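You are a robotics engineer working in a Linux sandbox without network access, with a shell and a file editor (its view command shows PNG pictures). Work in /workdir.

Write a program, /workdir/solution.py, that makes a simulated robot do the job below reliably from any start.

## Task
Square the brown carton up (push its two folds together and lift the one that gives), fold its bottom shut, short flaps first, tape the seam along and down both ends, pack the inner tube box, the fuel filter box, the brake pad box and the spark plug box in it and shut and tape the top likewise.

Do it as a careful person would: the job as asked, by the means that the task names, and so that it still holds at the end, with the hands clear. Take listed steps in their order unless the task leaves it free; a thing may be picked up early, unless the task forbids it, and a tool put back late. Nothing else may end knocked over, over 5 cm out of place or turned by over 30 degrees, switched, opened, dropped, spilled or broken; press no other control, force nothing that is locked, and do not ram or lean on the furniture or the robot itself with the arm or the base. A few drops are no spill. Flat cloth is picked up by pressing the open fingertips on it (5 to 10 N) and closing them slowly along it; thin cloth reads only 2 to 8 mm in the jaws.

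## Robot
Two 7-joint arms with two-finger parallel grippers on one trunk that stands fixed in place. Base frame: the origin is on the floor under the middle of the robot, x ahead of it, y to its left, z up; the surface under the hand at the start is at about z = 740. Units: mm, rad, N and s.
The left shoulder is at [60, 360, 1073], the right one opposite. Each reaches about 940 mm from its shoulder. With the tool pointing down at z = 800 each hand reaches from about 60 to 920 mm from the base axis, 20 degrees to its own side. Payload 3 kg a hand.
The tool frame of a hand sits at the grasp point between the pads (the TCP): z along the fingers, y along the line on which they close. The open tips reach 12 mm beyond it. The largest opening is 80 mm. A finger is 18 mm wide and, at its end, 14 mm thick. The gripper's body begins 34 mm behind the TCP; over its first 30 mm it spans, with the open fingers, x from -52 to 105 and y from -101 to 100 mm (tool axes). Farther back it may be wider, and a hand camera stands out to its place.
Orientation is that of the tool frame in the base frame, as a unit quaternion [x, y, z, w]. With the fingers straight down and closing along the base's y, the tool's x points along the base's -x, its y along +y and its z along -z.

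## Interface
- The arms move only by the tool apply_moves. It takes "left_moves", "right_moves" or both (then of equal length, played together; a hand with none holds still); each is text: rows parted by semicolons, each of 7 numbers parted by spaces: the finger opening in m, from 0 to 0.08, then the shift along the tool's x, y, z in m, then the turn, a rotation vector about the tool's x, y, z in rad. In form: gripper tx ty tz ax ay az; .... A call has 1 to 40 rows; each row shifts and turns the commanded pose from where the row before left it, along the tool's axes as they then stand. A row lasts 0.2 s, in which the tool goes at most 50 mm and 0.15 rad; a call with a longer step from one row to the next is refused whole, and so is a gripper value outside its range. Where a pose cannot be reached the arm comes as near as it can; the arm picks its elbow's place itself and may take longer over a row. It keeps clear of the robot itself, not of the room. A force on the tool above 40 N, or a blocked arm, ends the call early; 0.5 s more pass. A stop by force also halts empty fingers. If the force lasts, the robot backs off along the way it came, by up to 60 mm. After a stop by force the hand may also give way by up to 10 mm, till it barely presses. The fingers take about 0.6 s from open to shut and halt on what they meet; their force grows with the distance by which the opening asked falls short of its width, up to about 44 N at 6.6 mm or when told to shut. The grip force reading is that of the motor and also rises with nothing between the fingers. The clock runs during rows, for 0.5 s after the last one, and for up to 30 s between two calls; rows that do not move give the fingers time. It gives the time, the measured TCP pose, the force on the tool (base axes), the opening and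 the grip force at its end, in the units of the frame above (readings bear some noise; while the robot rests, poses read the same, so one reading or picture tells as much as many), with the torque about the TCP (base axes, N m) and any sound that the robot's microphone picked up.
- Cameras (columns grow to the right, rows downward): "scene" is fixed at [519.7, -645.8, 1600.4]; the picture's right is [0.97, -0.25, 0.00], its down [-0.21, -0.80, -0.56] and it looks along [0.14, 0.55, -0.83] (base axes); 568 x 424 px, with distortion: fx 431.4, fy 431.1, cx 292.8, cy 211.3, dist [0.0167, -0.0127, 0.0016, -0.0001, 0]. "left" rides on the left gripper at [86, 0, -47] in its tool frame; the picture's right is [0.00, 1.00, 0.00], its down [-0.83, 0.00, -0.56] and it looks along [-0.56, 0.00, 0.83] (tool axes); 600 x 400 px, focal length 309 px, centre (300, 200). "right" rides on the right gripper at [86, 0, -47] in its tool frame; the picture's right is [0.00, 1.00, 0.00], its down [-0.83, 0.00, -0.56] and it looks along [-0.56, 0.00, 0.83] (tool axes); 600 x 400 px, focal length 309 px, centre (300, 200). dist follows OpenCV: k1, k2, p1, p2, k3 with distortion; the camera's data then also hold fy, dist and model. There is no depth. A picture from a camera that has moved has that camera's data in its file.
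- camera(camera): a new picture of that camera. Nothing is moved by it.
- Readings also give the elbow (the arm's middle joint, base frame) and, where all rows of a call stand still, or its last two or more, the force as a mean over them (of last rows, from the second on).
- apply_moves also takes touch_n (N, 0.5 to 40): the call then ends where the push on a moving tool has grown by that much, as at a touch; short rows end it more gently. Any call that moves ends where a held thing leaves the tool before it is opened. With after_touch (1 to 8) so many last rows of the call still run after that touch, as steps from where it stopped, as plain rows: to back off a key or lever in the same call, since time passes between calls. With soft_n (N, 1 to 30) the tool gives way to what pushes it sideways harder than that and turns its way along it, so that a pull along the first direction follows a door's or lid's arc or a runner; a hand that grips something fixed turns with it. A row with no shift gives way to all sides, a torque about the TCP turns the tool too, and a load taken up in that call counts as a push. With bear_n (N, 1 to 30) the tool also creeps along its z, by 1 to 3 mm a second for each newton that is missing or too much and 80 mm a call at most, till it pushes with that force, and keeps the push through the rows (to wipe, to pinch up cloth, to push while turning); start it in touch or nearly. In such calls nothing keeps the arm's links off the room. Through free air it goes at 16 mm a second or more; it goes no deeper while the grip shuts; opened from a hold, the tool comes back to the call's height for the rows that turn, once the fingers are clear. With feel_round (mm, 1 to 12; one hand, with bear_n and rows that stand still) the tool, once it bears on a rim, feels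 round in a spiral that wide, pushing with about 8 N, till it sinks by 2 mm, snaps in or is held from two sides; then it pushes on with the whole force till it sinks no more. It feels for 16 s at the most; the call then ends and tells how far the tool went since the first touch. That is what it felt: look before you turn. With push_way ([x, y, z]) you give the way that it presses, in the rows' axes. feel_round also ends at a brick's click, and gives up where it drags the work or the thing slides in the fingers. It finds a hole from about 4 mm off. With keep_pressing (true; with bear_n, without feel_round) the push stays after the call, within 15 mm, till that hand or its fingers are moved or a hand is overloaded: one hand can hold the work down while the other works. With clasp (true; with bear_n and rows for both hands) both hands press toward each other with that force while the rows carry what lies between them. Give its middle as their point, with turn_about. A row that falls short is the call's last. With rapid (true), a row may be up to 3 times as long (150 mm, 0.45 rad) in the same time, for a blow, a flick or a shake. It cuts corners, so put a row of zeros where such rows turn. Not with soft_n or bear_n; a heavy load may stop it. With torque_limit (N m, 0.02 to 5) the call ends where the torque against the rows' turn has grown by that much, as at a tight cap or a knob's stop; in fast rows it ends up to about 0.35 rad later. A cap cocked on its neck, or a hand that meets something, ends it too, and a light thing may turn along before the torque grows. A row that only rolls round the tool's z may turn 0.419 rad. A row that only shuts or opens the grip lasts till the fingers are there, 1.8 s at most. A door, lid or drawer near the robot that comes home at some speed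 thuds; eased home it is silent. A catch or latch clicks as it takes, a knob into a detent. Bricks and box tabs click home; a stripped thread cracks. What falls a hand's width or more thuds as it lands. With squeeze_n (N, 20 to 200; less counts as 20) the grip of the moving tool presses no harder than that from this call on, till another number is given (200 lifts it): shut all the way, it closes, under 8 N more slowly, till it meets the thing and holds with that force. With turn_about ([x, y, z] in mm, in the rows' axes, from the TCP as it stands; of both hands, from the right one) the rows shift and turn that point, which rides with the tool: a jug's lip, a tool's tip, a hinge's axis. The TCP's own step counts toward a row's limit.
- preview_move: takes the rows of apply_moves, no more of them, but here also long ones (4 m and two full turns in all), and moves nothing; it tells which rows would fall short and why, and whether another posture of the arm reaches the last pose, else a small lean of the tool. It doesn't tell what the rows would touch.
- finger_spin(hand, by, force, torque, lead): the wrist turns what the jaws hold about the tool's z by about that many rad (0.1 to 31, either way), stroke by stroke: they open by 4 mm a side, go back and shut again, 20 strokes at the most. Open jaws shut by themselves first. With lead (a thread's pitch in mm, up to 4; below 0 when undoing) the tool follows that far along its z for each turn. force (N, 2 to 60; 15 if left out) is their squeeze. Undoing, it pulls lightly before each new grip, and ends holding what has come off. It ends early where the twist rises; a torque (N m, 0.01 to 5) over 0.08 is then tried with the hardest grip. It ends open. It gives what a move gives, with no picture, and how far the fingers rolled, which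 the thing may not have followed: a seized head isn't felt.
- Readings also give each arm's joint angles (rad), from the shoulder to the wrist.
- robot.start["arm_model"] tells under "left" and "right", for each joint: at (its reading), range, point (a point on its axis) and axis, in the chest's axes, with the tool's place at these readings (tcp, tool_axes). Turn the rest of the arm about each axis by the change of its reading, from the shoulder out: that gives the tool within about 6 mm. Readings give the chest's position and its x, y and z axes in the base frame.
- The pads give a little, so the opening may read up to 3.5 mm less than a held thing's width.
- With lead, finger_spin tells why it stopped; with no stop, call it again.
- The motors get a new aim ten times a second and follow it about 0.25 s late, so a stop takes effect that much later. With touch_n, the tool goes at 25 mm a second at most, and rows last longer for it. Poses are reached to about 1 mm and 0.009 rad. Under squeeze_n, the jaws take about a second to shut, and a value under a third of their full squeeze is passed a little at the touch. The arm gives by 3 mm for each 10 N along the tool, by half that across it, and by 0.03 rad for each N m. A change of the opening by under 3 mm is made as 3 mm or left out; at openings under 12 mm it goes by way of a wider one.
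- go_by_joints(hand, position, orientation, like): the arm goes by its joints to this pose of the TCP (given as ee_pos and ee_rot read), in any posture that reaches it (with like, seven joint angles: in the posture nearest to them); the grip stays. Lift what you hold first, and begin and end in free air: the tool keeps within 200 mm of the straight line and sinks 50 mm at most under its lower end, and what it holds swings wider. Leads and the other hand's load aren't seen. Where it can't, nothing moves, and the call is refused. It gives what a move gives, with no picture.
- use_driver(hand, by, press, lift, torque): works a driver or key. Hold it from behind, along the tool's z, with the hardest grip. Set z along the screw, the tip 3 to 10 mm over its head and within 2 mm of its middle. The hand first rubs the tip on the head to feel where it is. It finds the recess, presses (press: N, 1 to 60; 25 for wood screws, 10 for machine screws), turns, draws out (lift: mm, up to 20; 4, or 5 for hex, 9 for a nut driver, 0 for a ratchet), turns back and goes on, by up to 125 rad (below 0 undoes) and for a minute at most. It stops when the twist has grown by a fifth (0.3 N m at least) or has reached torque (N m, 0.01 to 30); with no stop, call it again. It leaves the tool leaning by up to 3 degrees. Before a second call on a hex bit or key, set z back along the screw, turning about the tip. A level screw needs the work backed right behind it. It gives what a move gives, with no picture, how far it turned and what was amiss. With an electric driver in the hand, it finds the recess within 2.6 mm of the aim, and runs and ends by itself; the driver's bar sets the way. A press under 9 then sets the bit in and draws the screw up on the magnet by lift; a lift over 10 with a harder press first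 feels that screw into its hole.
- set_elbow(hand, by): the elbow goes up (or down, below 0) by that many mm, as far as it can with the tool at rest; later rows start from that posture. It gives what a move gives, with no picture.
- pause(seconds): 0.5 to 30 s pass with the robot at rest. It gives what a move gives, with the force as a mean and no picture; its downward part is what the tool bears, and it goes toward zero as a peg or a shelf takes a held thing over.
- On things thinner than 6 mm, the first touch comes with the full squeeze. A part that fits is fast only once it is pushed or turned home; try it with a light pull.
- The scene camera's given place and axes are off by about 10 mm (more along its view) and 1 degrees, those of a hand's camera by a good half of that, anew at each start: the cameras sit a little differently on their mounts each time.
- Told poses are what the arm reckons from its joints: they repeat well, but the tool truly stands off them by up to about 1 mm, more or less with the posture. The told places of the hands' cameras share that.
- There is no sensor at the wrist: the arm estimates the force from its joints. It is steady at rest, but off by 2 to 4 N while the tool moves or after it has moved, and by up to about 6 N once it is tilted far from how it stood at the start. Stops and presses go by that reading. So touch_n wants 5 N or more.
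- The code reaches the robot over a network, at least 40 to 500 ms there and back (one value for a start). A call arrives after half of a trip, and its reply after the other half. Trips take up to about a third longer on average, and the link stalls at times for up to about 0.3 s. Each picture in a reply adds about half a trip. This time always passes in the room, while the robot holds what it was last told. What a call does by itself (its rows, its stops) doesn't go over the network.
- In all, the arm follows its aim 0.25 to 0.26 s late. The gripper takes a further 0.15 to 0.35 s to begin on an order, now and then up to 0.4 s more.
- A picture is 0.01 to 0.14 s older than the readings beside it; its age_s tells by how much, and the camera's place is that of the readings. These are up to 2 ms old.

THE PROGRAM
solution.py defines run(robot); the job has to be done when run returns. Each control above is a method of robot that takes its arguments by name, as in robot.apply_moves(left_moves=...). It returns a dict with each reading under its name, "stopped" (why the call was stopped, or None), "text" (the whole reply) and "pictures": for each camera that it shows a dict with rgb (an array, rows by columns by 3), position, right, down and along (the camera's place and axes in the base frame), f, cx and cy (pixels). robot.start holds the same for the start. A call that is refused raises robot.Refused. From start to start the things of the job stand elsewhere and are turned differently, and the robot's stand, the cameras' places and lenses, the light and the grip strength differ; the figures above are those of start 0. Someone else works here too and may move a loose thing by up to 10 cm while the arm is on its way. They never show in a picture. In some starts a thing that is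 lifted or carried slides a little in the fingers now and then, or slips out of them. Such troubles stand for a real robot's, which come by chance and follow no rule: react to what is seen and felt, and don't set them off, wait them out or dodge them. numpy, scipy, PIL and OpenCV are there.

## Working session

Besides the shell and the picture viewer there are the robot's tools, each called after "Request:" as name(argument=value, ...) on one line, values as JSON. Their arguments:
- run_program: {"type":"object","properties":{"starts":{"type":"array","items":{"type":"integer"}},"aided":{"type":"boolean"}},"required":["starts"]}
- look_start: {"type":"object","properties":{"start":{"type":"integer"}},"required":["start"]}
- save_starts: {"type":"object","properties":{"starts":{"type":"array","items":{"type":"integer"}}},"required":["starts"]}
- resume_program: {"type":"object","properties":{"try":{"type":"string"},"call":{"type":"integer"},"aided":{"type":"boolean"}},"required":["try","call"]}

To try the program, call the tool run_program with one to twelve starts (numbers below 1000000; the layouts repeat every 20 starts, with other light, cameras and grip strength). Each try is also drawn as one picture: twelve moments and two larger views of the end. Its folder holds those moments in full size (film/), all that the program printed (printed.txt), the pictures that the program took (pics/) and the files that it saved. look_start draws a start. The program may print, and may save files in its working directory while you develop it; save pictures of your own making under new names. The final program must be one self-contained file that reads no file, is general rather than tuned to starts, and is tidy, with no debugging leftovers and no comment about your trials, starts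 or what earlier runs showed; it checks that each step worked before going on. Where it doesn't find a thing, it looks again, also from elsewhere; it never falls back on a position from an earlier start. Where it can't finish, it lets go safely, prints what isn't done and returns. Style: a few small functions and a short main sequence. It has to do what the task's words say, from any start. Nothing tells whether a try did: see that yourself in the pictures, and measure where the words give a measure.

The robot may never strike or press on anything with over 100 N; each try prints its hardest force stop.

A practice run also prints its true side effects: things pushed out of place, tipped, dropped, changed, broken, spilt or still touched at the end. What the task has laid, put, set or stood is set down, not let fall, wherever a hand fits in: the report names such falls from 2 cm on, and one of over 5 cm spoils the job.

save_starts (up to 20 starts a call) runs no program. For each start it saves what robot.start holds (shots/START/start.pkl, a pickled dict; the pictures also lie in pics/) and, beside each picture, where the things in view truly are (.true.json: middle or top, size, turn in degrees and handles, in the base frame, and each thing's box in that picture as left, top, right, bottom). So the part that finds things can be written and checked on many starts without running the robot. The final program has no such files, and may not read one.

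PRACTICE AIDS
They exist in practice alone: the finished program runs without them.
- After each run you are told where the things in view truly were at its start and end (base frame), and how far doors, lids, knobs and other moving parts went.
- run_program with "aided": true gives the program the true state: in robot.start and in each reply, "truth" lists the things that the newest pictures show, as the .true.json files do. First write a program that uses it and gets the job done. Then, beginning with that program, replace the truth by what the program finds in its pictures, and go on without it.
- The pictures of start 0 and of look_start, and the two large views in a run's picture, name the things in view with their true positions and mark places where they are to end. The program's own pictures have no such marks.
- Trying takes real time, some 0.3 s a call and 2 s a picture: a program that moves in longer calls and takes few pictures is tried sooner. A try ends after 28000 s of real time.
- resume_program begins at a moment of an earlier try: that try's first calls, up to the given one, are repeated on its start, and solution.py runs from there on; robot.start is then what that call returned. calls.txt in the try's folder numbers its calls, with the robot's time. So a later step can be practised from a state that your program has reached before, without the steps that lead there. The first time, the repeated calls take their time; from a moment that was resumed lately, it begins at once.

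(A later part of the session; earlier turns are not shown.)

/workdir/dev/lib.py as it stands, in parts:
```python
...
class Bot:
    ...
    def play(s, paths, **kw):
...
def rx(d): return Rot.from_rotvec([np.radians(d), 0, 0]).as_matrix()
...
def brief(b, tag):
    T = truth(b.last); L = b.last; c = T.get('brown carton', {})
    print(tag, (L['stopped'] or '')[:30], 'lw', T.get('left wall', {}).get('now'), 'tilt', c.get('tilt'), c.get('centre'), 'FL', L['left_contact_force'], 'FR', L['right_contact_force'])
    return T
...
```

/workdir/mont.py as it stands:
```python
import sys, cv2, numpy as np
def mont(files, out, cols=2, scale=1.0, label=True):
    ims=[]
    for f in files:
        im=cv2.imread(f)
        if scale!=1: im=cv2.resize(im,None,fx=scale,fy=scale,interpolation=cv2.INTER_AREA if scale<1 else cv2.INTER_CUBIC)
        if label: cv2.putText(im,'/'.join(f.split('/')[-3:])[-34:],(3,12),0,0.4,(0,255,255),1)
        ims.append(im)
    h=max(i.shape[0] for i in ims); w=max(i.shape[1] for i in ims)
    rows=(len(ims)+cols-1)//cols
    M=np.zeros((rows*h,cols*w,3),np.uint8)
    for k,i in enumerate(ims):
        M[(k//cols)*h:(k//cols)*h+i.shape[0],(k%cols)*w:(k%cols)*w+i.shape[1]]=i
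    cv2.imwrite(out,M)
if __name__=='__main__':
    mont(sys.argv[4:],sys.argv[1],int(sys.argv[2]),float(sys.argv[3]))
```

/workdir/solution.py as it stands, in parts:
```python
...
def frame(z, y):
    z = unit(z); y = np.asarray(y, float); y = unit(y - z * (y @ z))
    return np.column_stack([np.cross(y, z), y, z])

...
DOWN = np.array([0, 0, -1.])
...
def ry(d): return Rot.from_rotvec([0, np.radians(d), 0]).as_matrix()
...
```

Request:
resume_program(try="014_start7", call=4, aided=true)

```text
start 7: the program ran to its end; ended at 53 s after 25 calls; force stops 0; side effects: pc gun is still touched; picture: runs/018_start7/film.png
truly, at the start (base frame, mm): brown carton middle [570.0, -105.0, 742.0], turned -90.0 degrees; inner tube box middle [735.0, 93.0, 762.0], turned 92.0 degrees; brown carton inside top [520.0, -105.0, 818.0], turned -90.0 degrees; fuel filter box middle [600.0, 110.0, 760.0], turned -1.0 degrees; brake pad box middle [640.0, 206.0, 751.0], turned -86.0 degrees; spark plug box middle [414.0, 139.0, 753.0], turned 104.0 degrees; brown carton back top flap middle [664.0, -255.0, 751.0], turned to 0.0 degrees (shut 90.0, open 0.0); brown carton back wall middle [570.0, -255.0, 751.0], turned to 178.0 degrees (shut 90.0, open 0.0); brown carton front top flap middle [664.0, -105.0, 742.0], turned to 0.0 degrees (shut 90.0, open 0.0); brown carton left top flap middle [660.0, -75.0, 748.0], turned to 0.0 degrees (shut 90.0, open 0.0); brown carton left wall middle [570.0, -75.0, 748.0], turned to 2.0 degrees (shut 90.0, open 0.0); brown carton back bottom flap middle [476.0, -255.0, 751.0], turned to 0.0 degrees (shut 90.0, open 0.0); brown carton front bottom flap middle [476.0, -105.0, 742.0], turned to 0.0 degrees (shut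 90.0, open 0.0); brown carton left bottom flap middle [480.0, -75.0, 748.0], turned to 0.0 degrees (shut 90.0, open 0.0); leaflet middle [939.0, -180.0, 873.0], turned -90.0 degrees; blue tape gun middle [594.0, -486.0, 769.0], turned 10.0 degrees
truly, at the end (base frame, mm): brown carton middle [570.0, -105.0, 742.0], turned -90.0 degrees; inner tube box middle [735.0, 93.0, 762.0], turned 92.0 degrees; brown carton inside top [520.0, -105.0, 819.0], turned -90.0 degrees; fuel filter box middle [600.0, 110.0, 760.0], turned -1.0 degrees; brake pad box middle [640.0, 206.0, 751.0], turned -86.0 degrees; spark plug box middle [414.0, 139.0, 753.0], turned 104.0 degrees; blue tape gun middle [598.0, -78.0, 892.0], turned -174.0 degrees; brown carton left wall middle [570.0, -75.0, 748.0], turned to 2.0 degrees (shut 90.0, open 0.0); brown carton left top flap middle [660.0, -75.0, 748.0], turned to 0.0 degrees (shut 90.0, open 0.0); brown carton front top flap middle [664.0, -105.0, 742.0], turned to 0.0 degrees (shut 90.0, open 0.0); brown carton left bottom flap middle [480.0, -75.0, 748.0], turned to 0.4 degrees (shut 90.0, open 0.0); brown carton front bottom flap middle [476.0, -105.0, 742.0], turned to -0.0 degrees (shut 90.0, open 0.0); brown carton back wall middle [570.0, -255.0, 751.0], turned to 178.0 degrees (shut 90.0, open 0.0); brown carton back top flap middle [664.0, -255.0, 751.0], turned to 0.0 degrees (shut 90.0, open 0.0); brown carton back bottom flap middle [476.0, -255.0, 751.0], turned to 0.0 degrees (shut 90.0, open 0.0); leaflet middle [939.0, -180.0, 873.0], turned -90.0 degrees
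truly, parts that move: brown carton back top flap turns from 90 (shut) to 0 (open) degrees: 0 at the start, 0 to 0 on the way, 0 at the end; brown carton back wall turns from 90 (shut) to 0 (open) degrees: 178 at the start, 178 to 178 on the way, 178 at the end; brown carton front top flap turns from 90 (shut) to 0 (open) degrees: 0 at the start, 0 to 0 on the way, 0 at the end; brown carton left top flap turns from 90 (shut) to 0 (open) degrees: 0 at the start, 0 to 0 on the way, 0 at the end; brown carton left wall turns from 90 (shut) to 0 (open) degrees: 2 at the start, 2 to 2 on the way, 2 at the end; brown carton back bottom flap turns from 90 (shut) to 0 (open) degrees: 0 at the start, 0 to 0 on the way, 0 at the end; brown carton front bottom flap turns from 90 (shut) to 0 (open) degrees: 0 at the start, 0 to 0 on the way, -0 at the end; brown carton left bottom flap turns from 90 (shut) to 0 (open) degrees: 0 at the start, 0 to 0.4 on the way, 0.4 at the end
turned 20  F [-2.1, -2.2, -0.9] w 22.0 [2.2 0.1 0.6] [570.0, -105.0, 742.0] [] [0.094, 0.183, 0.183, 2.316, 1.684, 1.075, 0.293]
near  F [-1.8, -1.1, -1.6] w 22.0 [ 2.2 -0.1  0.8] [570.0, -105.0, 742.0] [] [0.094, 0.25, 0.183, 2.304, 1.703, 1.075, 0.232]
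touch stopped in row 6 (ri F [-1.1, -1.6, -0.6] w 22.0 [ 1.7 -0.2  0.9] [570.0, -105.0, 742.0] [] [0.094, 0.274, 0.183, 2.297, 1.709, 1.073, 0.213]
press  F [-1.9, -1.9, 8.4] w 22.0 [1.7 0.7 0.8] [570.0, -105.0, 742.0] [] [0.094, 0.274, 0.183, 2.299, 1.71, 1.075, 0.206]
pull 1  F [-1.1, -1.4, 6.3] w 22.0 [2.7 0.4 1. ] [570.0, -105.0, 742.0] [] [0.098, 0.23, 0.19, 2.361, 1.737, 1.07, 0.171]
pull 2  F [-0.7, -0.8, 5.1] w 22.0 [2.6 0.  0.9] [570.0, -105.0, 742.0] [] [0.099, 0.187, 0.197, 2.423, 1.759, 1.075, 0.152]
pull 3  F [-0.8, -1.5, 7.1] w 22.0 [ 2.4 -0.2  1. ] [570.0, -105.0, 742.0] [] [0.105, 0.145, 0.208, 2.482, 1.785, 1.075, 0.134]
pull 4  F [-0.1, -1.2, 6.2] w 22.0 [ 2.4 -0.2  0.6] [570.0, -105.0, 742.0] [] [0.11, 0.101, 0.216, 2.541, 1.812, 1.079, 0.113]
up  F [-1.1, -1.4, -3.0] w 22.0 [1.9 0.2 1.1] [570.0, -105.0, 742.0] [] [0.11, 0.052, 0.216, 2.55, 1.792, 1.082, 0.175]
turned -20  F [-1.0, -1.8, -1.3] w 22.0 [2.7 0.6 0.8] [570.0, -105.0, 742.0] [] [0.058, 0.611, 0.14, 1.73, 1.323, 1.265, 1.215]
near  F [-1.7, -0.3, -2.2] w 22.0 [2.6 1.2 1. ] [570.0, -105.0, 742.0] [] [0.058, 0.66, 0.143, 1.723, 1.328, 1.251, 1.176]
touch stopped in row 6 (ri F [-2.6, -0.8, -0.8] w 22.0 [ 2.3 -0.   1.1] [570.0, -105.0, 742.0] [] [0.058, 0.681, 0.143, 1.712, 1.328, 1.253, 1.178]
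press  F [-2.2, 0.6, 5.6] w 22.0 [2.6 0.1 1.1] [570.0, -105.0, 742.0] [] [0.058, 0.684, 0.143, 1.709, 1.326, 1.25, 1.183]
pull 1  F [-1.4, -0.2, 3.9] w 22.0 [ 2.5 -0.4  0.9] [570.0, -105.0, 742.0] [] [0.056, 0.634, 0.15, 1.794, 1.342, 1.237, 1.148]
pull 2  F [-0.4, 0.2, 5.5] w 22.0 [ 2.3 -0.7  1.1] [570.0, -105.0, 742.0] [] [0.052, 0.588, 0.159, 1.871, 1.36, 1.227, 1.117]
pull 3  F [-1.5, -0.7, 6.1] w 22.0 [ 2.9 -0.6  1.4] [570.0, -105.0, 742.0] [] [0.049, 0.545, 0.166, 1.946, 1.379, 1.218, 1.086]
pull 4  F [-0.6, -1.7, 5.1] w 22.4 [ 2.4 -0.7  1. ] [570.0, -105.0, 742.0] [] [0.047, 0.503, 0.175, 2.018, 1.398, 1.21, 1.054]
up  F [-2.0, 0.3, -1.5] w 22.0 [2.5 0.2 1.8] [570.0, -105.0, 742.0] [] [0.044, 0.459, 0.178, 2.035, 1.398, 1.213, 1.061]
```

```bash
cd /workdir && python3 mont.py v/a.png 2 1.2 $(ls $(ls -d runs/* | tail -1)/pics/*.png | tail -2)
```

```text
(no output)
```

View /workdir/v/a.png

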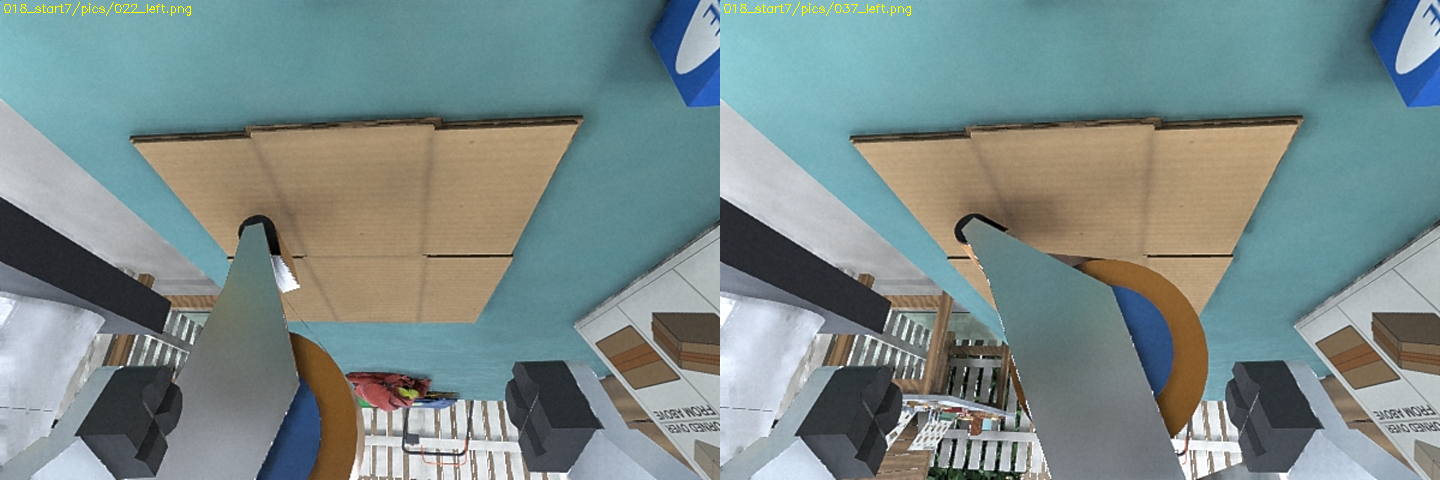

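```bash
cd /workdir
sed -n '/^def run/,$p' runs/010_start7/solution.py; cat runs/010_start7/printed.txt | cut -c1-200 | tail -30; cat runs/010_start7/calls.txt | tail -12
```

```text
def run(robot):
    b = Bot(robot)
    RL = frame(DOWN, [1,0,0]); RR = frame(DOWN, [-1,0,0])
    o, C = carton_frame(truth(robot.start))
    W = lambda *p: o + C @ np.array(p, float)
    both(b, W(0,125,150), W(0,-275,150), C@RL, C@RR, 40, 40)
    state(b, 'above', 'scene')
    zl, zr = 13, 15
    yl = 114; yr = -264
    both(b, W(0,yl+8,zl+10), W(0,yr-8,zr+10))
    both(b, W(0,yl+8,zl), W(0,yr-8,zr))
    for pre, dl, dr in ((6,0,0),(6,6,6),(13,6,6),(15,8,8),(15,12,12)):
        both(b, W(0,yl-pre,zl+dl), W(0,yr+pre,zr+dr), n=3)
        T = brief(b, '%s %s %s'%(pre,dl,dr))
        if T['left wall']['now'] > 4: break
    def poses(be, ga, tl, tr, pre=0):
        be, ga = np.radians([be, ga]); off = 3.5*np.sin((be+ga)/2) - pre
        A = W(0, -105+210*np.cos(be)+off, 4+210*np.sin(be)); Cc = W(0, -105-150*np.cos(ga)-off, 4+150*np.sin(ga))
        QL, QR = C@rx(-tl)@RL, C@rx(tr)@RR
        return A - QL@[-9,0,8], Cc - QR@[-9,0,8], QL, QR
    for a in (12,20,30,45,60,75,90,100,110,120,130,135):
        pre = max(0, 14-a/2.5); tl = np.clip((a-30)*0.4, 0, 30)
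        both(b, *poses(a/2, a/2, tl, tl, pre), step=8)
        brief(b, 'arc %d'%a)
        if b.last['stopped']: break
    state(b, 'open', 'scene')
    for a in (125,115,105,95,85,75):
        both(b, *poses(a/2, a/2, 30, 30), step=8)
        brief(b, 'back %d'%a)
    state(b, 'back', 'scene')
above t=3.3  | bbf=0 btf=0 bw=178 fbf=0 ftf=0 lbf=0 ltf=0 lw=2 | ([570.0, -105.0, 742.0], -90.0, 0)
     L [570.2, 19.6, 890.3] [0.7, 4.4, 1.4] 39.9  R [569.3, -378.9, 890.3] [-0.4, 0.2, 0.2] 39.9
6 0 0  lw 2.0 tilt 0 [571.0, -105.0, 742.0] FL [0.9, 15.8, 4.0] FR [-1.1, -11.6, 0.5]
6 6 6  lw 2.0 tilt 0 [570.0, -104.0, 747.0] FL [0.8, 14.0, -0.9] FR [-0.3, -10.5, 0.0]
13 6 6  lw 5.0 tilt 0 [571.0, -104.0, 743.0] FL [0.6, 28.2, -0.1] FR [-0.2, -25.3, 1.6]
arc 12  lw 12.1 tilt 5 [571.0, -105.0, 751.0] FL [0.0, 20.8, -1.0] FR [-0.5, -18.8, 0.9]
arc 20  lw 19.9 tilt 9 [571.0, -106.0, 759.0] FL [-0.2, 14.0, -0.6] FR [-0.5, -11.2, 1.3]
arc 30  lw 23.8 tilt 12 [570.0, -106.0, 772.0] FL [-1.1, 8.0, 0.8] FR [0.0, -6.2, -1.0]
arc 45  lw 40.7 tilt 20 [571.0, -111.0, 783.0] FL [2.2, 6.7, 1.2] FR [0.3, -2.2, 0.9]
arc 60  lw 58.1 tilt 28 [570.0, -117.0, 794.0] FL [0.0, 5.7, 0.0] FR [-0.3, -3.9, -0.6]
arc 75  lw 73.7 tilt 36 [570.0, -125.0, 805.0] FL [0.5, 4.9, 1.2] FR [-1.6, -2.9, 1.1]
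arc 90  lw 89.8 tilt 44 [570.0, -134.0, 815.0] FL [2.7, 7.1, -0.1] FR [-1.7, -1.6, 0.5]
arc 100  lw 99.8 tilt 49 [570.0, -141.0, 822.0] FL [2.2, 7.2, -0.3] FR [-2.3, -1.3, 1.2]
arc 110  lw 110.1 tilt 54 [570.0, -148.0, 827.0] FL [1.4, 6.4, 1.5] FR [-1.2, -2.9, 2.2]
arc 120  lw 120.3 tilt 59 [570.0, -157.0, 832.0] FL [2.4, 4.9, 0.2] FR [-1.4, -2.7, 0.2]
arc 130  lw 129.6 tilt 65 [570.0, -163.0, 836.0] FL [1.5, 4.6, 2.0] FR [-2.2, -3.1, 2.3]
arc 135  lw 134.7 tilt 68 [570.0, -167.0, 838.0] FL [1.5, 5.7, 3.1] FR [-1.5, -1.2, 2.3]
open t=27.4  | btf=0 bw=45.3 fbf=0 ftf=0.1 lbf=0 ltf=0 lw=134.7 rbf=-0 | ([570.0, -167.0, 838.0], -90.0, 68)
     L [570.7, -114.5, 941.8] [1.5, 5.7, 3.1] 40.2  R [570.1, -282.3, 885.6] [-1.5, -1.2, 2.3] 39.9
back 125  lw 124.6 tilt 63 [570.0, -159.0, 834.0] FL [1.6, 3.9, 2.7] FR [-1.2, -0.6, 4.2]
back 115  lw 114.4 tilt 57 [570.0, -151.0, 829.0] FL [1.6, 3.3, 4.4] FR [-0.5, -0.8, 2.5]
back 105  lw 104.4 tilt 53 [570.0, -143.0, 824.0] FL [1.3, 5.3, 5.3] FR [-0.3, -1.2, 3.6]
back 95  lw 94.1 tilt 47 [570.0, -136.0, 818.0] FL [1.3, 6.9, 7.3] FR [0.2, -1.1, 3.0]
back 85  lw 84.3 tilt 42 [571.0, -130.0, 812.0] FL [0.4, 6.8, 6.9] FR [-0.7, -0.9, 2.6]
back 75  lw 74.3 tilt 37 [570.0, -125.0, 805.0] FL [2.7, 6.1, 6.6] FR [-1.0, -1.2, 2.3]
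back t=35.9  | btf=0 bw=106 fbf=0 ftf=0.1 lbf=0 ltf=0 lw=74 rbf=-0 | ([570.0, -125.0, 805.0], -90.0, 37)
     L [570.9, -28.6, 875.7] [2.7, 6.1, 6.6] 39.9  R [569.4, -342.9, 838.6] [-1.0, -1.2, 2.3] 40.2
16 23.5 s apply_moves
17 24.8 s apply_moves
18 26.2 s apply_moves
19 27.4 s apply_moves
20 27.7 s camera
21 29.1 s apply_moves
22 30.5 s apply_moves
23 31.8 s apply_moves
24 33.2 s apply_moves
25 34.6 s apply_moves
26 35.9 s apply_moves
27 36.2 s camera
```

```bash
cd /workdir && cat > dev/e2.py <<'EOF'
def run(robot):
    b = Bot(robot)
    RL = frame(DOWN, [1,0,0]); RR = frame(DOWN, [-1,0,0])
    o, C = np.array([570.,-105,740]), np.eye(3)
    W = lambda *p: o + C @ np.array(p, float)
    def poses(be, ga, tl, tr, pre=0):
        be, ga = np.radians([be, ga]); off = 3.5*np.sin((be+ga)/2) - pre
        A = W(0, -105+210*np.cos(be)+off, 4+210*np.sin(be)); Cc = W(0, -105-150*np.cos(ga)-off, 4+150*np.sin(ga))
        QL, QR = C@rx(-tl)@RL, C@rx(tr)@RR
        return A - QL@[-9,0,8], Cc - QR@[-9,0,8], QL, QR
    b.cmd['left'], b.cmd['right'] = [(poses(67.5,67.5,30,30)[i], poses(67.5,67.5,30,30)[i+2]) for i in (0,1)]
    def arc(angles):
        ps = [poses(a/2, a/2, 34, 34) for a in angles]
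        b.play({'left': [(p[0], p[2], 40) for p in ps], 'right': [(p[1], p[3], 40) for p in ps]})
        brief(b, 'arc %d' % angles[-1])
    for top in (145, 155, 162):
        arc(np.linspace(135 if top == 145 else 80, top, 4 if top == 145 else 14))
        if b.last['stopped']: break
        arc(np.linspace(top, 74, 15))
    robot.camera(camera='scene')
EOF
cat dev/lib.py dev/e2.py > solution.py
```

```text
(no output)
```

Request:
resume_program(try="010_start7", call=20, aided=true)

```text
start 7: the program ran to its end; ended at 37 s after 4 calls; force stops 1, the hardest at 52 N; side effects: pc carton is still touched; pc carton back is still touched; pc carton left is still touched; picture: runs/019_start7/film.png
truly, at the start (base frame, mm): brown carton middle [570.0, -105.0, 742.0], turned -90.0 degrees; inner tube box middle [735.0, 93.0, 762.0], turned 92.0 degrees; brown carton inside top [520.0, -105.0, 818.0], turned -90.0 degrees; fuel filter box middle [600.0, 110.0, 760.0], turned -1.0 degrees; brake pad box middle [640.0, 206.0, 751.0], turned -86.0 degrees; spark plug box middle [414.0, 139.0, 753.0], turned 104.0 degrees; brown carton back top flap middle [664.0, -255.0, 751.0], turned to 0.0 degrees (shut 90.0, open 0.0); brown carton back wall middle [570.0, -255.0, 751.0], turned to 178.0 degrees (shut 90.0, open 0.0); brown carton front top flap middle [664.0, -105.0, 742.0], turned to 0.0 degrees (shut 90.0, open 0.0); brown carton left top flap middle [660.0, -75.0, 748.0], turned to 0.0 degrees (shut 90.0, open 0.0); brown carton left wall middle [570.0, -75.0, 748.0], turned to 2.0 degrees (shut 90.0, open 0.0); brown carton back bottom flap middle [476.0, -255.0, 751.0], turned to 0.0 degrees (shut 90.0, open 0.0);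 brown carton front bottom flap middle [476.0, -105.0, 742.0], turned to 0.0 degrees (shut 90.0, open 0.0); brown carton left bottom flap middle [480.0, -75.0, 748.0], turned to 0.0 degrees (shut 90.0, open 0.0); leaflet middle [939.0, -180.0, 873.0], turned -90.0 degrees; blue tape gun middle [594.0, -486.0, 769.0], turned 10.0 degrees
truly, at the end (base frame, mm): brown carton middle [575.0, -165.0, 847.0], turned -92.0 degrees; inner tube box middle [735.0, 93.0, 762.0], turned 92.0 degrees; brown carton inside top [524.0, -238.0, 870.0], turned -92.0 degrees; fuel filter box middle [600.0, 110.0, 760.0], turned -1.0 degrees; brake pad box middle [640.0, 206.0, 751.0], turned -86.0 degrees; spark plug box middle [414.0, 139.0, 753.0], turned 104.0 degrees; brown carton left wall middle [575.0, -169.0, 1015.0], turned to 135.0 degrees (shut 90.0, open 0.0); brown carton right wall middle [573.0, -235.0, 813.0], turned to 135.0 degrees (shut 90.0, open 0.0); brown carton back wall middle [574.0, -238.0, 981.0], turned to 45.0 degrees (shut 90.0, open 0.0); brown carton left top flap middle [665.0, -171.0, 1015.0], turned to 0.0 degrees (shut 90.0, open 0.0); brown carton left bottom flap middle [485.0, -167.0, 1016.0], turned to 0.0 degrees (shut 90.0, open 0.0); brown carton right bottom flap middle [483.0, -233.0, 813.0], turned to -0.0 degrees (shut 90.0, open 0.0); brown carton right top flap middle [663.0, -236.0, 812.0], turned to -0.0 degrees (shut 90.0, open 0.0); brown carton back bottom flap middle [480.0, -237.0, 981.0], turned to 0.0 degrees (shut 90.0, open 0.0); brown carton back top flap middle [668.0, -240.0, 981.0], turned to 0.0 degrees (shut 90.0, open 0.0); brown carton front top flap middle [668.0, -167.0, 847.0], turned to 0.1 degrees (shut 90.0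, open 0.0)
truly, parts that move: brown carton back top flap turns from 90 (shut) to 0 (open) degrees: 0 at the start, 0 to 0 on the way, 0 at the end; brown carton back wall turns from 90 (shut) to 0 (open) degrees: 178 at the start, 45 to 178 on the way, 45 at the end; brown carton front top flap turns from 90 (shut) to 0 (open) degrees: 0 at the start, 0 to 0.1 on the way, 0.1 at the end; brown carton left top flap turns from 90 (shut) to 0 (open) degrees: 0 at the start, 0 to 0 on the way, 0 at the end; brown carton left wall turns from 90 (shut) to 0 (open) degrees: 2 at the start, 2 to 135 on the way, 135 at the end; brown carton back bottom flap turns from 90 (shut) to 0 (open) degrees: 0 at the start, 0 to 0 on the way, 0 at the end; brown carton front bottom flap turns from 90 (shut) to 0 (open) degrees: 0 at the start, 0 to 0 on the way, 0 at the end; brown carton left bottom flap turns from 90 (shut) to 0 (open) degrees: 0 at the start, 0 to 0 on the way, 0 at the end
arc 145  lw 135.0 tilt 72 [573.0, -165.0, 846.0] FL [-1.0, 32.8, 14.3] FR [1.7, -29.7, -13.3]
arc 74  lw 73.0 tilt 37 [570.0, -124.0, 804.0] FL [1.8, 8.1, 7.4] FR [-0.6, -2.5, 4.0]
arc 155 stopped in row 14 (left hand): lw 135.0 tilt 73 [574.0, -166.0, 846.0] FL [1.9, 6.8, 3.9] FR [-1.0, -4.0, -0.2]
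```

```bash
cd /workdir && mkdir -p src && cat > src/a_core.py <<'EOF'
"""Squares a flat carton up, tapes its bottom, packs four boxes and tapes its top.

Lengths are in mm, angles in degrees (joints in rad), poses are 4 x 4 matrices in the base frame.
"""
import cv2
import numpy as np
from scipy.optimize import least_squares
from scipy.spatial.transform import Rotation

HANDS = ('left', 'right')
SIDE = {'left': 1, 'right': -1}
X, Y, Z = np.eye(3)


class Trouble(Exception):
    """A step has not worked."""


# ---------------------------------------------------------------- geometry

def unit(v):
    return np.asarray(v, float) / np.linalg.norm(v)


def sin(deg):
    return np.sin(np.radians(deg))


def cos(deg):
    return np.cos(np.radians(deg))


def rot(vec):
    return cv2.Rodrigues(np.array(vec, float))[0]


def rotvec(R):
    return cv2.Rodrigues(np.ascontiguousarray(R))[0].ravel()


def pose(p=(0, 0, 0), R=np.eye(3)):
    T = np.eye(4)
    T[:3, :3], T[:3, 3] = R, p
    return T


def shift(x=0, y=0, z=0):
    return pose((x, y, z))


def turn(axis, deg):
    return pose(R=rot(np.radians(deg) * np.asarray(axis)))


def inv(T):
    return pose(-T[:3, :3].T @ T[:3, 3], T[:3, :3].T)


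def apply(T, points):
    return np.asarray(points, float) @ T[:3, :3].T + T[:3, 3]


def tool(point, along, camera_side, at=(0, 0, 0)):
    """The tool pose that has its point `at` on `point`, with the fingers `along` a direction."""
    z = unit(along)
    x = unit(camera_side - z * (z @ camera_side))
    R = np.column_stack([x, np.cross(z, x), z])
    return pose(np.asarray(point, float) - R @ at, R)


def between(A, B, s):
    R = A[:3, :3] @ rot(s * rotvec(A[:3, :3].T @ B[:3, :3]))
    return pose(A[:3, 3] + s * (B[:3, 3] - A[:3, 3]), R)


def gap(A, B):
    """The distance (mm) and the angle (rad) between two poses."""
    return np.linalg.norm(A[:3, 3] - B[:3, 3]), np.linalg.norm(rotvec(A[:3, :3].T @ B[:3, :3]))


# ---------------------------------------------------------------- the arms

class Arm:
    """A model of one arm that follows a path as the real one does (damped least squares)."""

    def __init__(self, start, hand):
        model, chest = start['arm_model'][hand], np.array(start['chest position'])
        self.side, self.at = SIDE[hand], np.array(model['at'])
        self.low, self.high = np.array(model['range']).T
        self.points = np.array(model['point']) + chest
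        self.axes = np.array([unit(a) for a in model['axis']])
        self.cross = np.array([np.cross(np.eye(3), a) for a in self.axes])
        self.tcp = pose(np.array(model['tcp']) + chest, rot(rotvec(np.array(model['tool_axes']).T)))

    def forward(self, q):
        """The tool's pose and each joint's point and axis."""
        d = (q - self.at)[:, None, None]
        T = np.tile(np.eye(4), (7, 1, 1))
        T[:, :3, :3] += np.sin(d) * self.cross + (1 - np.cos(d)) * self.cross @ self.cross
        T[:, :3, 3] = self.points - np.einsum('nij,nj->ni', T[:, :3, :3], self.points)
        for i in range(1, 7):
            T[i] = T[i - 1] @ T[i]
        points = np.einsum('nij,nj->ni', T[:, :3, :3], self.points) + T[:, :3, 3]
        return T[6] @ self.tcp, points, np.einsum('nij,nj->ni', T[:, :3, :3], self.axes)

    def solve(self, goal, q, rounds=40, weight=1.0):
        """Joint angles near q for a pose, or None. With weight 0 only the position counts."""
        for _ in range(rounds):
            T, points, axes = self.forward(q)
            miss = np.r_[(goal[:3, 3] - T[:3, 3]) / 300, weight * rotvec(goal[:3, :3] @ T[:3, :3].T)]
            if np.abs(miss).max() < 1e-3:
                return q
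            arm = (T[:3, 3] - points) / 300
            J = np.vstack([(axes[:, [1, 2, 0]] * arm[:, [2, 0, 1]] - axes[:, [2, 0, 1]] * arm[:, [1, 2, 0]]).T, weight * axes.T])
            step = J.T @ np.linalg.solve(J @ J.T + 1e-3 * np.eye(6), miss)
            free = (q + step > self.low) & (q + step < self.high)
            if not free.all():
                J = J * free
                step = J.T @ np.linalg.solve(J @ J.T + 1e-3 * np.eye(6), miss)
            q = np.clip(q + step * 0.4 / max(0.4, np.abs(step).max()), self.low, self.high)
        return None

    def ease(self, q):
        """How far (about in rad) a posture is from joint limits, the table and the trunk."""
        points = self.forward(q)[1]
        elbow, wrist = points[3], points[5]
        return min((q - self.low).min(), (self.high - q).min(), q[3] - 0.35, (elbow[2] - 950) / 250,
                   (self.side * elbow[1] - 60) / 250, (wrist[2] - 830) / 150)

    def follow(self, q, path):
        """The least ease on a path that begins in the posture q (below 0: not all is reached), and the last posture."""
        A, least = self.forward(q)[0], self.ease(q)
        for B in path:
            mm, rad = gap(A, B)
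            count = int(max(mm / 60, rad / 0.25)) + 1
            for k in range(1, count + 1):
                q = self.solve(between(A, B, k / count), q, 10)
                if q is None:
                    return -9.0, None
                least = min(least, self.ease(q))
            A = B
        return least, q

    def best_posture(self, path, q, tries=24):
        """The posture in which to begin a path, preferring those near q, and its ease."""
        rng = np.random.default_rng(0)
        seeds = [q] + list(rng.uniform([-1.2, -0.3, -1.2, 1, -2, 0.2, -3.6], [1.2, 1.2, 1.2, 2.8, 2, 2.5, 2], (tries, 7)))
        found, best = [], (-np.inf, None, -9.0)
        for seed in seeds:
            new = self.solve(path[0], seed)
            if new is not None and all(np.abs(new - old).max() > 0.25 for old in found):
                found.append(new)
                ease = self.follow(new, path[1:])[0]
                score = min(ease, 0.5) - 0.04 * np.abs(new - q).sum()
                if score > best[0]:
                    best = score, new, ease
        return best[1:]


class Rig:
    """The robot, with the poses and openings that its hands were last told."""

    def __init__(self, robot):
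        self.robot, self.now = robot, robot.start
        self.arm = {h: Arm(robot.start, h) for h in HANDS}
        self.aim = {h: self.pose(h) for h in HANDS}
        self.jaw = {h: min(80.0, self.width(h)) for h in HANDS}

    def pose(self, hand):
        return pose(self.now[hand + '_ee_pos'], Rotation.from_quat(self.now[hand + '_ee_rot']).as_matrix())

    def joints(self, hand):
        return np.array(self.now[hand + '_joint angles'])

    def force(self, hand):
        return np.array(self.now[hand + '_contact_force'])

    def width(self, hand):
        return self.now[hand + '_gripper_width']

    def rows(self, hand, path):
        rows = []
        for A, B in zip([self.aim[hand]] + path, path):
            D = inv(A) @ B
            rows.append(' '.join('%.6f' % v for v in (self.jaw[hand] / 1000, *D[:3, 3] / 1000, *rotvec(D[:3, :3]))))
        return '; '.join(rows)

    def move(self, step=35, swing=0.13, rest=0, options=None, **paths):
        """Moves one hand or both in step through their poses. Tells whether the move was stopped."""
        paths = {h: list(p) if np.ndim(p) == 3 else [p] for h, p in paths.items()}
        fine = {h: [self.aim[h]] for h in paths}
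        for goals in zip(*paths.values()):
            legs = {h: (fine[h][-1], goal) for h, goal in zip(paths, goals)}
            count = int(max(max(mm / step, rad / swing) for mm, rad in (gap(*leg) for leg in legs.values()))) + 1
            for h, leg in legs.items():
                fine[h] += [between(*leg, k / count) for k in range(1, count + 1)]
        fine = {h: p[1:] + p[-1:] * rest for h, p in fine.items()}
        for first in range(0, len(next(iter(fine.values()))), 40):
            part = {h: p[first:first + 40] for h, p in fine.items()}
            self.now = self.robot.apply_moves(**{h + '_moves': self.rows(h, p) for h, p in part.items()}, **(options or {}))
            for h, p in part.items():
                mm, rad = gap(self.pose(h), p[-1])
                self.aim[h] = self.pose(h) if self.now['stopped'] or mm > 15 or rad > 0.1 else p[-1]
            if self.now['stopped']:
                return True
        return False

    def grip(self, squeeze=None, **openings):
        self.jaw.update(openings)
        self.move(options=squeeze and {'squeeze_n': squeeze}, **{h: self.aim[h] for h in openings})

    def hop(self, hand, T, q):
        self.now = self.robot.go_by_joints(hand=hand, position=T[:3, 3].tolist(), like=q.tolist(),
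                                           orientation=Rotation.from_matrix(T[:3, :3]).as_quat().tolist())
        self.aim[hand] = self.pose(hand)

    def swing_to(self, hand, T, q, depth=0):
        """Goes by the joints to the pose T in the posture q, halving the way where the arm refuses."""
        try:
            return self.hop(hand, T, q)
        except self.robot.Refused as why:
            print('      refused', depth, why)
            if depth == 3:
                raise Trouble('the %s arm finds no way' % hand)
        arm = self.arm[hand]
        half = (self.joints(hand) + q) / 2
        level = arm.solve(between(self.aim[hand], T, 0.5), half, weight=0.0)
        half = half if level is None else level
        self.swing_to(hand, arm.forward(half)[0], half, depth + 1)
        self.swing_to(hand, T, q, depth + 1)

    def travel(self, hand, path, height):
        """Goes at a safe height to above the path's first pose, in a posture that suits all of the path."""
        arm = self.arm[hand]
        up, over = raised(self.aim[hand], height), raised(path[0], height)
        ease = arm.follow(self.joints(hand), [up, over] + path)[0]
        q, best = (None, -9) if ease > 0.4 else arm.best_posture([over] + path, self.joints(hand))
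        print('      travel', hand, 'ease %.2f best %.2f' % (ease, best), None if q is None else np.round(q, 2))
        if max(ease, best) < 0:
            raise Trouble('the %s arm does not reach' % hand)
        if ease > min(best - 0.1, 0.4):
            self.move(48, **{hand: [up, over]})
        else:
            self.move(48, **{hand: up})
            self.swing_to(hand, over, q)


def raised(T, height):
    return shift(z=max(0, height - T[2, 3])) @ T
EOF
cat > dev/dbg.py <<'EOF'

# ---------------------------------------------------------------- dev only
np.set_printoptions(precision=1, suppress=True, linewidth=200)
def truth(r): return {t['name'].replace('brown carton ', ''): t for t in r.get('truth', [])}
SEEN = {}
def log(rig, tag, cam=None):
    L = rig.now; T = truth(rig.robot.camera(camera=cam) if cam else L); SEEN.update(T)
    s = ' '.join('%s=%.0f' % (''.join(w[0] for w in n.split()), t['now']) for n, t in sorted(T.items()) if 'now' in t and (abs(t['now']) > 1.5) and n not in ('back wall', 'right wall'))
    c = T.get('brown carton')
    snd = [l for l in L['text'].split('\n') if 'sound' in l or 'heard' in l or 'microphone' in l]
    print('%s t=%.0f %s| %s | %s FL %s FR %s' % (tag, L['time'], (L['stopped'] or '')[:60], s, '%s y%.0f t%.0f' % (np.array(c['centre']).astype(int), c['yaw'], c['tilt']) if c else '', rig.force('left'), rig.force('right')), *snd)
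    return T
EOF
cat > build.sh <<'EOF'
#!/bin/bash
# build.sh [experiment]: solution.py = src/*.py (+ dev/dbg.py + experiment)
cd /workdir
if [ -n "$1" ]; then cat src/*.py dev/dbg.py dev/$1.py > solution.py; else cat src/*.py > solution.py; fi
python3 -m py_compile solution.py
EOF
chmod +x build.sh
cat > src/c_steps.py <<'EOF'


# ---------------------------------------------------------------- the carton

TABLE = 740.0
LONG, SHORT, DEEP, FLAP, CARD = 210.0, 150.0, 111.0, 75.0, 3.5
SAFE = TABLE + 300


def fold_poses(edge, left, right, lean, press=0.0):
    """Both hands with the sides of their fingers on the two folds. `edge` is the frame of the crease that rests
    on the table; the long wall rises from it to the left by the angle `left`, the short one by `right`."""
    skin = CARD * sin((left + right) / 2) - press
    folds = {'left': (0, LONG * cos(left) + skin, 4 + LONG * sin(left)),
             'right': (0, -SHORT * cos(right) - skin, 4 + SHORT * sin(right))}
    return {h: edge @ tool(folds[h], (0, -s * sin(lean[h]), -cos(lean[h])), s * Y, at=(-9, 0, 8)) for h, s in SIDE.items()}


def together(steps):
    return {h: [s[h] for s in steps] for h in HANDS}


def clasp_poses(carton, roll, along, up, squeeze, rise=45):
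    """Both hands with their fingertips on the long walls, at a place given in the carton's frame."""
    top = X * cos(roll) + Z * sin(roll)
    return {h: carton @ tool((along, s * (SHORT / 2 + CARD - squeeze), up), -s * Y * cos(rise) - top * sin(rise),
                             s * Y * sin(rise) - top * cos(rise), at=(-9, 0, 12)) for h, s in SIDE.items()}
EOF
cat > dev/e3.py <<'EOF'
def run(robot):
    rig = Rig(robot)
    c = truth(robot.start)['brown carton']
    edge = pose((*c['centre'][:2], TABLE)) @ turn(Z, c['yaw'] + 90) @ shift(y=-105)
    def flat(press, lift):
        return {h: shift(z=lift + {'left': 1, 'right': 3}[h] + 0) @ T for h, T in fold_poses(edge, 0, 0, {'left': 0, 'right': 0}, press).items()}
    def arc(a):
        lean = np.clip((a - 30) * 0.4, 0, 32)
        return fold_poses(edge, a / 2, a / 2, {'left': lean, 'right': lean}, max(0, 14 - a / 2.5))
    rig.jaw.update(left=40, right=40)
    for h in HANDS: rig.travel(h, [flat(-8, 0)[h], arc(60)[h], arc(135)[h]], TABLE + 200)
    rig.move(**together([flat(-8, 20), flat(-8, 0)])); log(rig, 'down', 'scene')
    for press, lift in ((6, 0), (6, 6), (13, 6), (15, 8)):
        rig.move(step=4, **flat(press, lift)); log(rig, 'push')
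    rig.move(step=8, **together([arc(a) for a in (12, 20, 30, 45, 60, 75, 90, 105, 120, 128, 134)])); log(rig, 'open')
    rig.move(rest=15, **arc(134)); log(rig, 'held')
    for le, ri, ll, lr in ((60, 55, 32, 32), (62, 36, 32, 28), (65, 24, 32, 20), (68, 16, 32, 20)):
        rig.move(step=8, **fold_poses(edge, le, ri, {'left': ll, 'right': lr})); log(rig, 'roll %d %d' % (le, ri))
    for k in range(4):
        rig.move(step=5, right=shift(y=-12, z=6) @ rig.aim['right']); log(rig, 'right off')
    for k in range(3):
        rig.move(step=5, left=shift(y=12, z=6) @ rig.aim['left']); log(rig, 'left off')
    log(rig, 'free', 'scene')
EOF
./build.sh e3
```

```text
(no output)
```

Request:
run_program(starts=[7], aided=true)

```text
start 7: the program ran to its end; ended at 43 s after 22 calls; force stops 0; side effects: none; picture: runs/020_start7/film.png
truly, at the start (base frame, mm): brown carton middle [570.0, -105.0, 742.0], turned -90.0 degrees; inner tube box middle [735.0, 93.0, 762.0], turned 92.0 degrees; brown carton inside top [520.0, -105.0, 818.0], turned -90.0 degrees; fuel filter box middle [600.0, 110.0, 760.0], turned -1.0 degrees; brake pad box middle [640.0, 206.0, 751.0], turned -86.0 degrees; spark plug box middle [414.0, 139.0, 753.0], turned 104.0 degrees; brown carton back top flap middle [664.0, -255.0, 751.0], turned to 0.0 degrees (shut 90.0, open 0.0); brown carton back wall middle [570.0, -255.0, 751.0], turned to 178.0 degrees (shut 90.0, open 0.0); brown carton front top flap middle [664.0, -105.0, 742.0], turned to 0.0 degrees (shut 90.0, open 0.0); brown carton left top flap middle [660.0, -75.0, 748.0], turned to 0.0 degrees (shut 90.0, open 0.0); brown carton left wall middle [570.0, -75.0, 748.0], turned to 2.0 degrees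 (shut 90.0, open 0.0); brown carton back bottom flap middle [476.0, -255.0, 751.0], turned to 0.0 degrees (shut 90.0, open 0.0); brown carton front bottom flap middle [476.0, -105.0, 742.0], turned to 0.0 degrees (shut 90.0, open 0.0); brown carton left bottom flap middle [480.0, -75.0, 748.0], turned to 0.0 degrees (shut 90.0, open 0.0); leaflet middle [939.0, -180.0, 873.0], turned -90.0 degrees; blue tape gun middle [594.0, -486.0, 769.0], turned 10.0 degrees
truly, at the end (base frame, mm): brown carton middle [568.0, -174.0, 842.0], turned -90.0 degrees; inner tube box middle [735.0, 93.0, 762.0], turned 92.0 degrees; fuel filter box middle [600.0, 110.0, 760.0], turned -1.0 degrees; brake pad box middle [640.0, 206.0, 751.0], turned -86.0 degrees; spark plug box middle [414.0, 139.0, 753.0], turned 104.0 degrees; blue tape gun middle [594.0, -486.0, 769.0], turned 10.0 degrees; brown carton back wall middle [567.0, -328.0, 844.0], turned to 109.2 degrees (shut 90.0, open 0.0); brown carton left wall middle [568.0, -217.0, 944.0], turned to 70.8 degrees (shut 90.0, open 0.0); brown carton back top flap middle [661.0, -328.0, 844.0], turned to 0.0 degrees (shut 90.0, open 0.0); brown carton back bottom flap middle [474.0, -328.0, 844.0], turned to 0.0 degrees (shut 90.0, open 0.0); brown carton right wall middle [568.0, -286.0, 742.0], turned to 70.8 degrees (shut 90.0, open 0.0); brown carton left bottom flap middle [478.0, -217.0, 944.0], turned to 0.0 degrees (shut 90.0, open 0.0); brown carton left top flap middle [658.0, -217.0, 944.0], turned to 0.0 degrees (shut 90.0, open 0.0); brown carton right bottom flap middle [478.0, -285.0, 742.0], turned to 0.0 degrees (shut 90.0, open 0.0); brown carton front bottom flap middle [474.0, -174.0, 842.0], turned to 0.0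 degrees (shut 90.0, open 0.0); brown carton front top flap middle [661.0, -174.0, 842.0], turned to 0.0 degrees (shut 90.0, open 0.0)
truly, parts that move: brown carton back top flap turns from 90 (shut) to 0 (open) degrees: 0 at the start, 0 to 0 on the way, 0 at the end; brown carton back wall turns from 90 (shut) to 0 (open) degrees: 178 at the start, 45 to 178 on the way, 109.2 at the end; brown carton front top flap turns from 90 (shut) to 0 (open) degrees: 0 at the start, 0 to 0 on the way, 0 at the end; brown carton left top flap turns from 90 (shut) to 0 (open) degrees: 0 at the start, 0 to 0 on the way, 0 at the end; brown carton left wall turns from 90 (shut) to 0 (open) degrees: 2 at the start, 2 to 135 on the way, 70.8 at the end; brown carton back bottom flap turns from 90 (shut) to 0 (open) degrees: 0 at the start, 0 to 0 on the way, 0 at the end; brown carton front bottom flap turns from 90 (shut) to 0 (open) degrees: 0 at the start, 0 to 0 on the way, 0 at the end; brown carton left bottom flap turns from 90 (shut) to 0 (open) degrees: 0 at the start, 0 to 0 on the way, 0 at the end
      travel left ease 0.67 best -9.00 None
      travel right ease 0.67 best -9.00 None
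down t=10 | lw=2 | [ 570 -105  742] y-90 t0 FL [1.5 0.7 1.6] FR [-1.3  0.9  0.5]
push t=12 | lw=2 | [ 570 -105  742] y-90 t0 FL [ 0.6 12.9  2.7] FR [ -0.9 -10.8   0.8]
push t=13 | lw=2 | [ 570 -104  746] y-90 t0 FL [-0.3 12.5 -0.7] FR [ -0.6 -10.3  -0.6]
push t=14 | lw=5 | [ 571 -104  742] y-90 t0 FL [-1.1 27.8  1.2] FR [ -0.5 -24.9   1.3]
push t=15 | lw=6 | [ 571 -104  743] y-90 t1 FL [-1.  30.7  1.2] FR [ -0.1 -29.4   2. ]
open t=23 | lw=135 | [ 569 -170  841] y-90 t71 FL [ 0.2 12.3  3.5] FR [ 0.  -7.8 -2. ]
held t=27 | lw=135 | [ 569 -169  841] y-90 t71 FL [ 0.2 12.2  3.3] FR [-0.4 -7.2 -1.3]
roll 60 55 t=28 | lw=118 | [ 568 -160  835] y-90 t64 FL [1.6 5.7 7.8] FR [-0.5 -0.5  1. ]
roll 62 36 t=30 | lw=101 | [ 568 -164  837] y-90 t66 FL [2.2 4.6 6.5] FR [-0.6 -0.9  2. ]
roll 65 24 t=32 | lw=92 | [ 567 -169  840] y-90 t68 FL [1.1 5.2 3.8] FR [-1.3 -1.2  2.1]
roll 68 16 t=33 | lw=87 | [ 568 -175  842] y-90 t71 FL [1.6 7.1 6.9] FR [ 0.3 -3.7  1.8]
right off t=35 | lw=71 | [ 568 -175  842] y-90 t71 FL [1.6 6.  7.6] FR [-0.9  0.   1.8]
right off t=36 | lw=71 | [ 568 -175  842] y-90 t71 FL [2.6 5.6 6.6] FR [-0.2  0.1  0.4]
right off t=38 | lw=71 | [ 568 -175  842] y-90 t71 FL [2.2 5.6 6.8] FR [-0.6  1.   2.3]
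right off t=39 | lw=71 | [ 568 -175  842] y-90 t71 FL [1.8 5.8 7.1] FR [-0.9  0.3  1.9]
left off t=40 | lw=71 | [ 568 -174  842] y-90 t71 FL [2.4 3.7 2.8] FR [-0.9  0.3  1.5]
left off t=42 | lw=71 | [ 568 -174  842] y-90 t71 FL [2.3 4.7 1.6] FR [-0.8  0.4  1.6]
left off t=43 | lw=71 | [ 568 -174  842] y-90 t71 FL [3.8 2.7 2.2] FR [-0.8  0.5  1.6]
free t=43 | lw=71 | [ 568 -174  842] y-90 t71 FL [3.8 2.7 2.2] FR [-0.8  0.5  1.6]
```

```bash
cd /workdir && tail -2 runs/020_start7/calls.txt && cat > dev/e3.py <<'EOF'
def run(robot):
    rig = Rig(robot)
    c = truth(robot.start)['right wall']['centre']
    def K(angle, z, dx=0, yaw=0): return pose((c[0] + dx, c[1], TABLE + z)) @ turn(Z, yaw) @ turn(Y, angle)
    def H(K, sq): return clasp_poses(K, 240, -35, 0, sq, 40)
    rig.jaw.update(left=60, right=60)
    way = [K(90, 108.5), K(90, 180)] + [K(a, 185) for a in range(100, 181, 10)] + [K(180, 140)]
    for h in HANDS:
        rig.move(**{h: raised(shift(y=SIDE[h] * 60) @ rig.aim[h], TABLE + 250)})
        rig.travel(h, [H(way[0], -75)[h]] + [H(k, 4)[h] for k in way], TABLE + 250)
    rig.move(**H(way[0], -75)); log(rig, 'beside', 'scene')
    rig.move(step=10, **H(way[0], -3)); log(rig, 'near')
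    for sq in (0, 2, 4):
        rig.move(step=3, **H(way[0], sq)); log(rig, 'squeeze %d' % sq)
    rig.move(step=15, **H(way[1], 4)); log(rig, 'lift', 'scene')
    rig.move(step=15, swing=0.08, **together([H(k, 4) for k in way[2:]])); log(rig, 'turned', 'scene')
    for z in (133, 130):
        rig.move(step=5, **H(K(180, z), 4)); log(rig, 'down %d' % z)
    for sq in (0, -4, -10, -20, -50):
        rig.move(step=4, **H(K(180, 130), sq)); log(rig, 'off %d' % sq)
    log(rig, 'free', 'scene')
    print(rig.joints('left'), rig.joints('right'))
EOF
./build.sh e3
```

```text
21 42.9 s apply_moves
22 43.1 s camera
```

Request:
resume_program(try="020_start7", call=22, aided=true)

```text
start 7: the program crashed; ended at 43 s after 0 calls; force stops 0; side effects: none; picture: runs/021_start7/film.png
truly, at the start (base frame, mm): brown carton middle [570.0, -105.0, 742.0], turned -90.0 degrees; inner tube box middle [735.0, 93.0, 762.0], turned 92.0 degrees; brown carton inside top [520.0, -105.0, 818.0], turned -90.0 degrees; fuel filter box middle [600.0, 110.0, 760.0], turned -1.0 degrees; brake pad box middle [640.0, 206.0, 751.0], turned -86.0 degrees; spark plug box middle [414.0, 139.0, 753.0], turned 104.0 degrees; brown carton back top flap middle [664.0, -255.0, 751.0], turned to 0.0 degrees (shut 90.0, open 0.0); brown carton back wall middle [570.0, -255.0, 751.0], turned to 178.0 degrees (shut 90.0, open 0.0); brown carton front top flap middle [664.0, -105.0, 742.0], turned to 0.0 degrees (shut 90.0, open 0.0); brown carton left top flap middle [660.0, -75.0, 748.0], turned to 0.0 degrees (shut 90.0, open 0.0); brown carton left wall middle [570.0, -75.0, 748.0], turned to 2.0 degrees (shut 90.0, open 0.0); brown carton back bottom flap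 middle [476.0, -255.0, 751.0], turned to 0.0 degrees (shut 90.0, open 0.0); brown carton front bottom flap middle [476.0, -105.0, 742.0], turned to 0.0 degrees (shut 90.0, open 0.0); brown carton left bottom flap middle [480.0, -75.0, 748.0], turned to 0.0 degrees (shut 90.0, open 0.0); leaflet middle [939.0, -180.0, 873.0], turned -90.0 degrees; blue tape gun middle [594.0, -486.0, 769.0], turned 10.0 degrees
truly, at the end (base frame, mm): brown carton middle [568.0, -174.0, 842.0], turned -90.0 degrees; inner tube box middle [735.0, 93.0, 762.0], turned 92.0 degrees; fuel filter box middle [600.0, 110.0, 760.0], turned -1.0 degrees; brake pad box middle [640.0, 206.0, 751.0], turned -86.0 degrees; spark plug box middle [414.0, 139.0, 753.0], turned 104.0 degrees; blue tape gun middle [594.0, -486.0, 769.0], turned 10.0 degrees; brown carton back wall middle [567.0, -328.0, 844.0], turned to 109.2 degrees (shut 90.0, open 0.0); brown carton left wall middle [568.0, -217.0, 944.0], turned to 70.8 degrees (shut 90.0, open 0.0); brown carton back top flap middle [661.0, -328.0, 844.0], turned to 0.0 degrees (shut 90.0, open 0.0); brown carton back bottom flap middle [474.0, -328.0, 844.0], turned to 0.0 degrees (shut 90.0, open 0.0); brown carton right wall middle [568.0, -286.0, 742.0], turned to 70.8 degrees (shut 90.0, open 0.0); brown carton left bottom flap middle [478.0, -217.0, 944.0], turned to 0.0 degrees (shut 90.0, open 0.0); brown carton left top flap middle [658.0, -217.0, 944.0], turned to 0.0 degrees (shut 90.0, open 0.0); brown carton right bottom flap middle [478.0, -285.0, 742.0], turned to 0.0 degrees (shut 90.0, open 0.0); brown carton front bottom flap middle [474.0, -174.0, 842.0], turned to 0.0 degrees (shut 90.0, open 0.0); brown carton front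 top flap middle [661.0, -174.0, 842.0], turned to 0.0 degrees (shut 90.0, open 0.0)
truly, parts that move: brown carton back top flap turns from 90 (shut) to 0 (open) degrees: 0 at the start, 0 to 0 on the way, 0 at the end; brown carton back wall turns from 90 (shut) to 0 (open) degrees: 178 at the start, 45 to 178 on the way, 109.2 at the end; brown carton front top flap turns from 90 (shut) to 0 (open) degrees: 0 at the start, 0 to 0 on the way, 0 at the end; brown carton left top flap turns from 90 (shut) to 0 (open) degrees: 0 at the start, 0 to 0 on the way, 0 at the end; brown carton left wall turns from 90 (shut) to 0 (open) degrees: 2 at the start, 2 to 135 on the way, 70.8 at the end; brown carton back bottom flap turns from 90 (shut) to 0 (open) degrees: 0 at the start, 0 to 0 on the way, 0 at the end; brown carton front bottom flap turns from 90 (shut) to 0 (open) degrees: 0 at the start, 0 to 0 on the way, 0 at the end; brown carton left bottom flap turns from 90 (shut) to 0 (open) degrees: 0 at the start, 0 to 0 on the way, 0 at the end
Traceback (most recent call last):
  File "solution.py", line 291, in run
    c = truth(robot.start)['right wall']['centre']
        ~~~~~~~~~~~~~~~~~~^^^^^^^^^^^^^^
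KeyError: 'right wall'
```

```bash
cd /workdir && sed -i "s/c = truth(robot.start)\['right wall'\]\['centre'\]/c = (568, -286)/" dev/e3.py && ./build.sh e3
```

```text
(no output)
```

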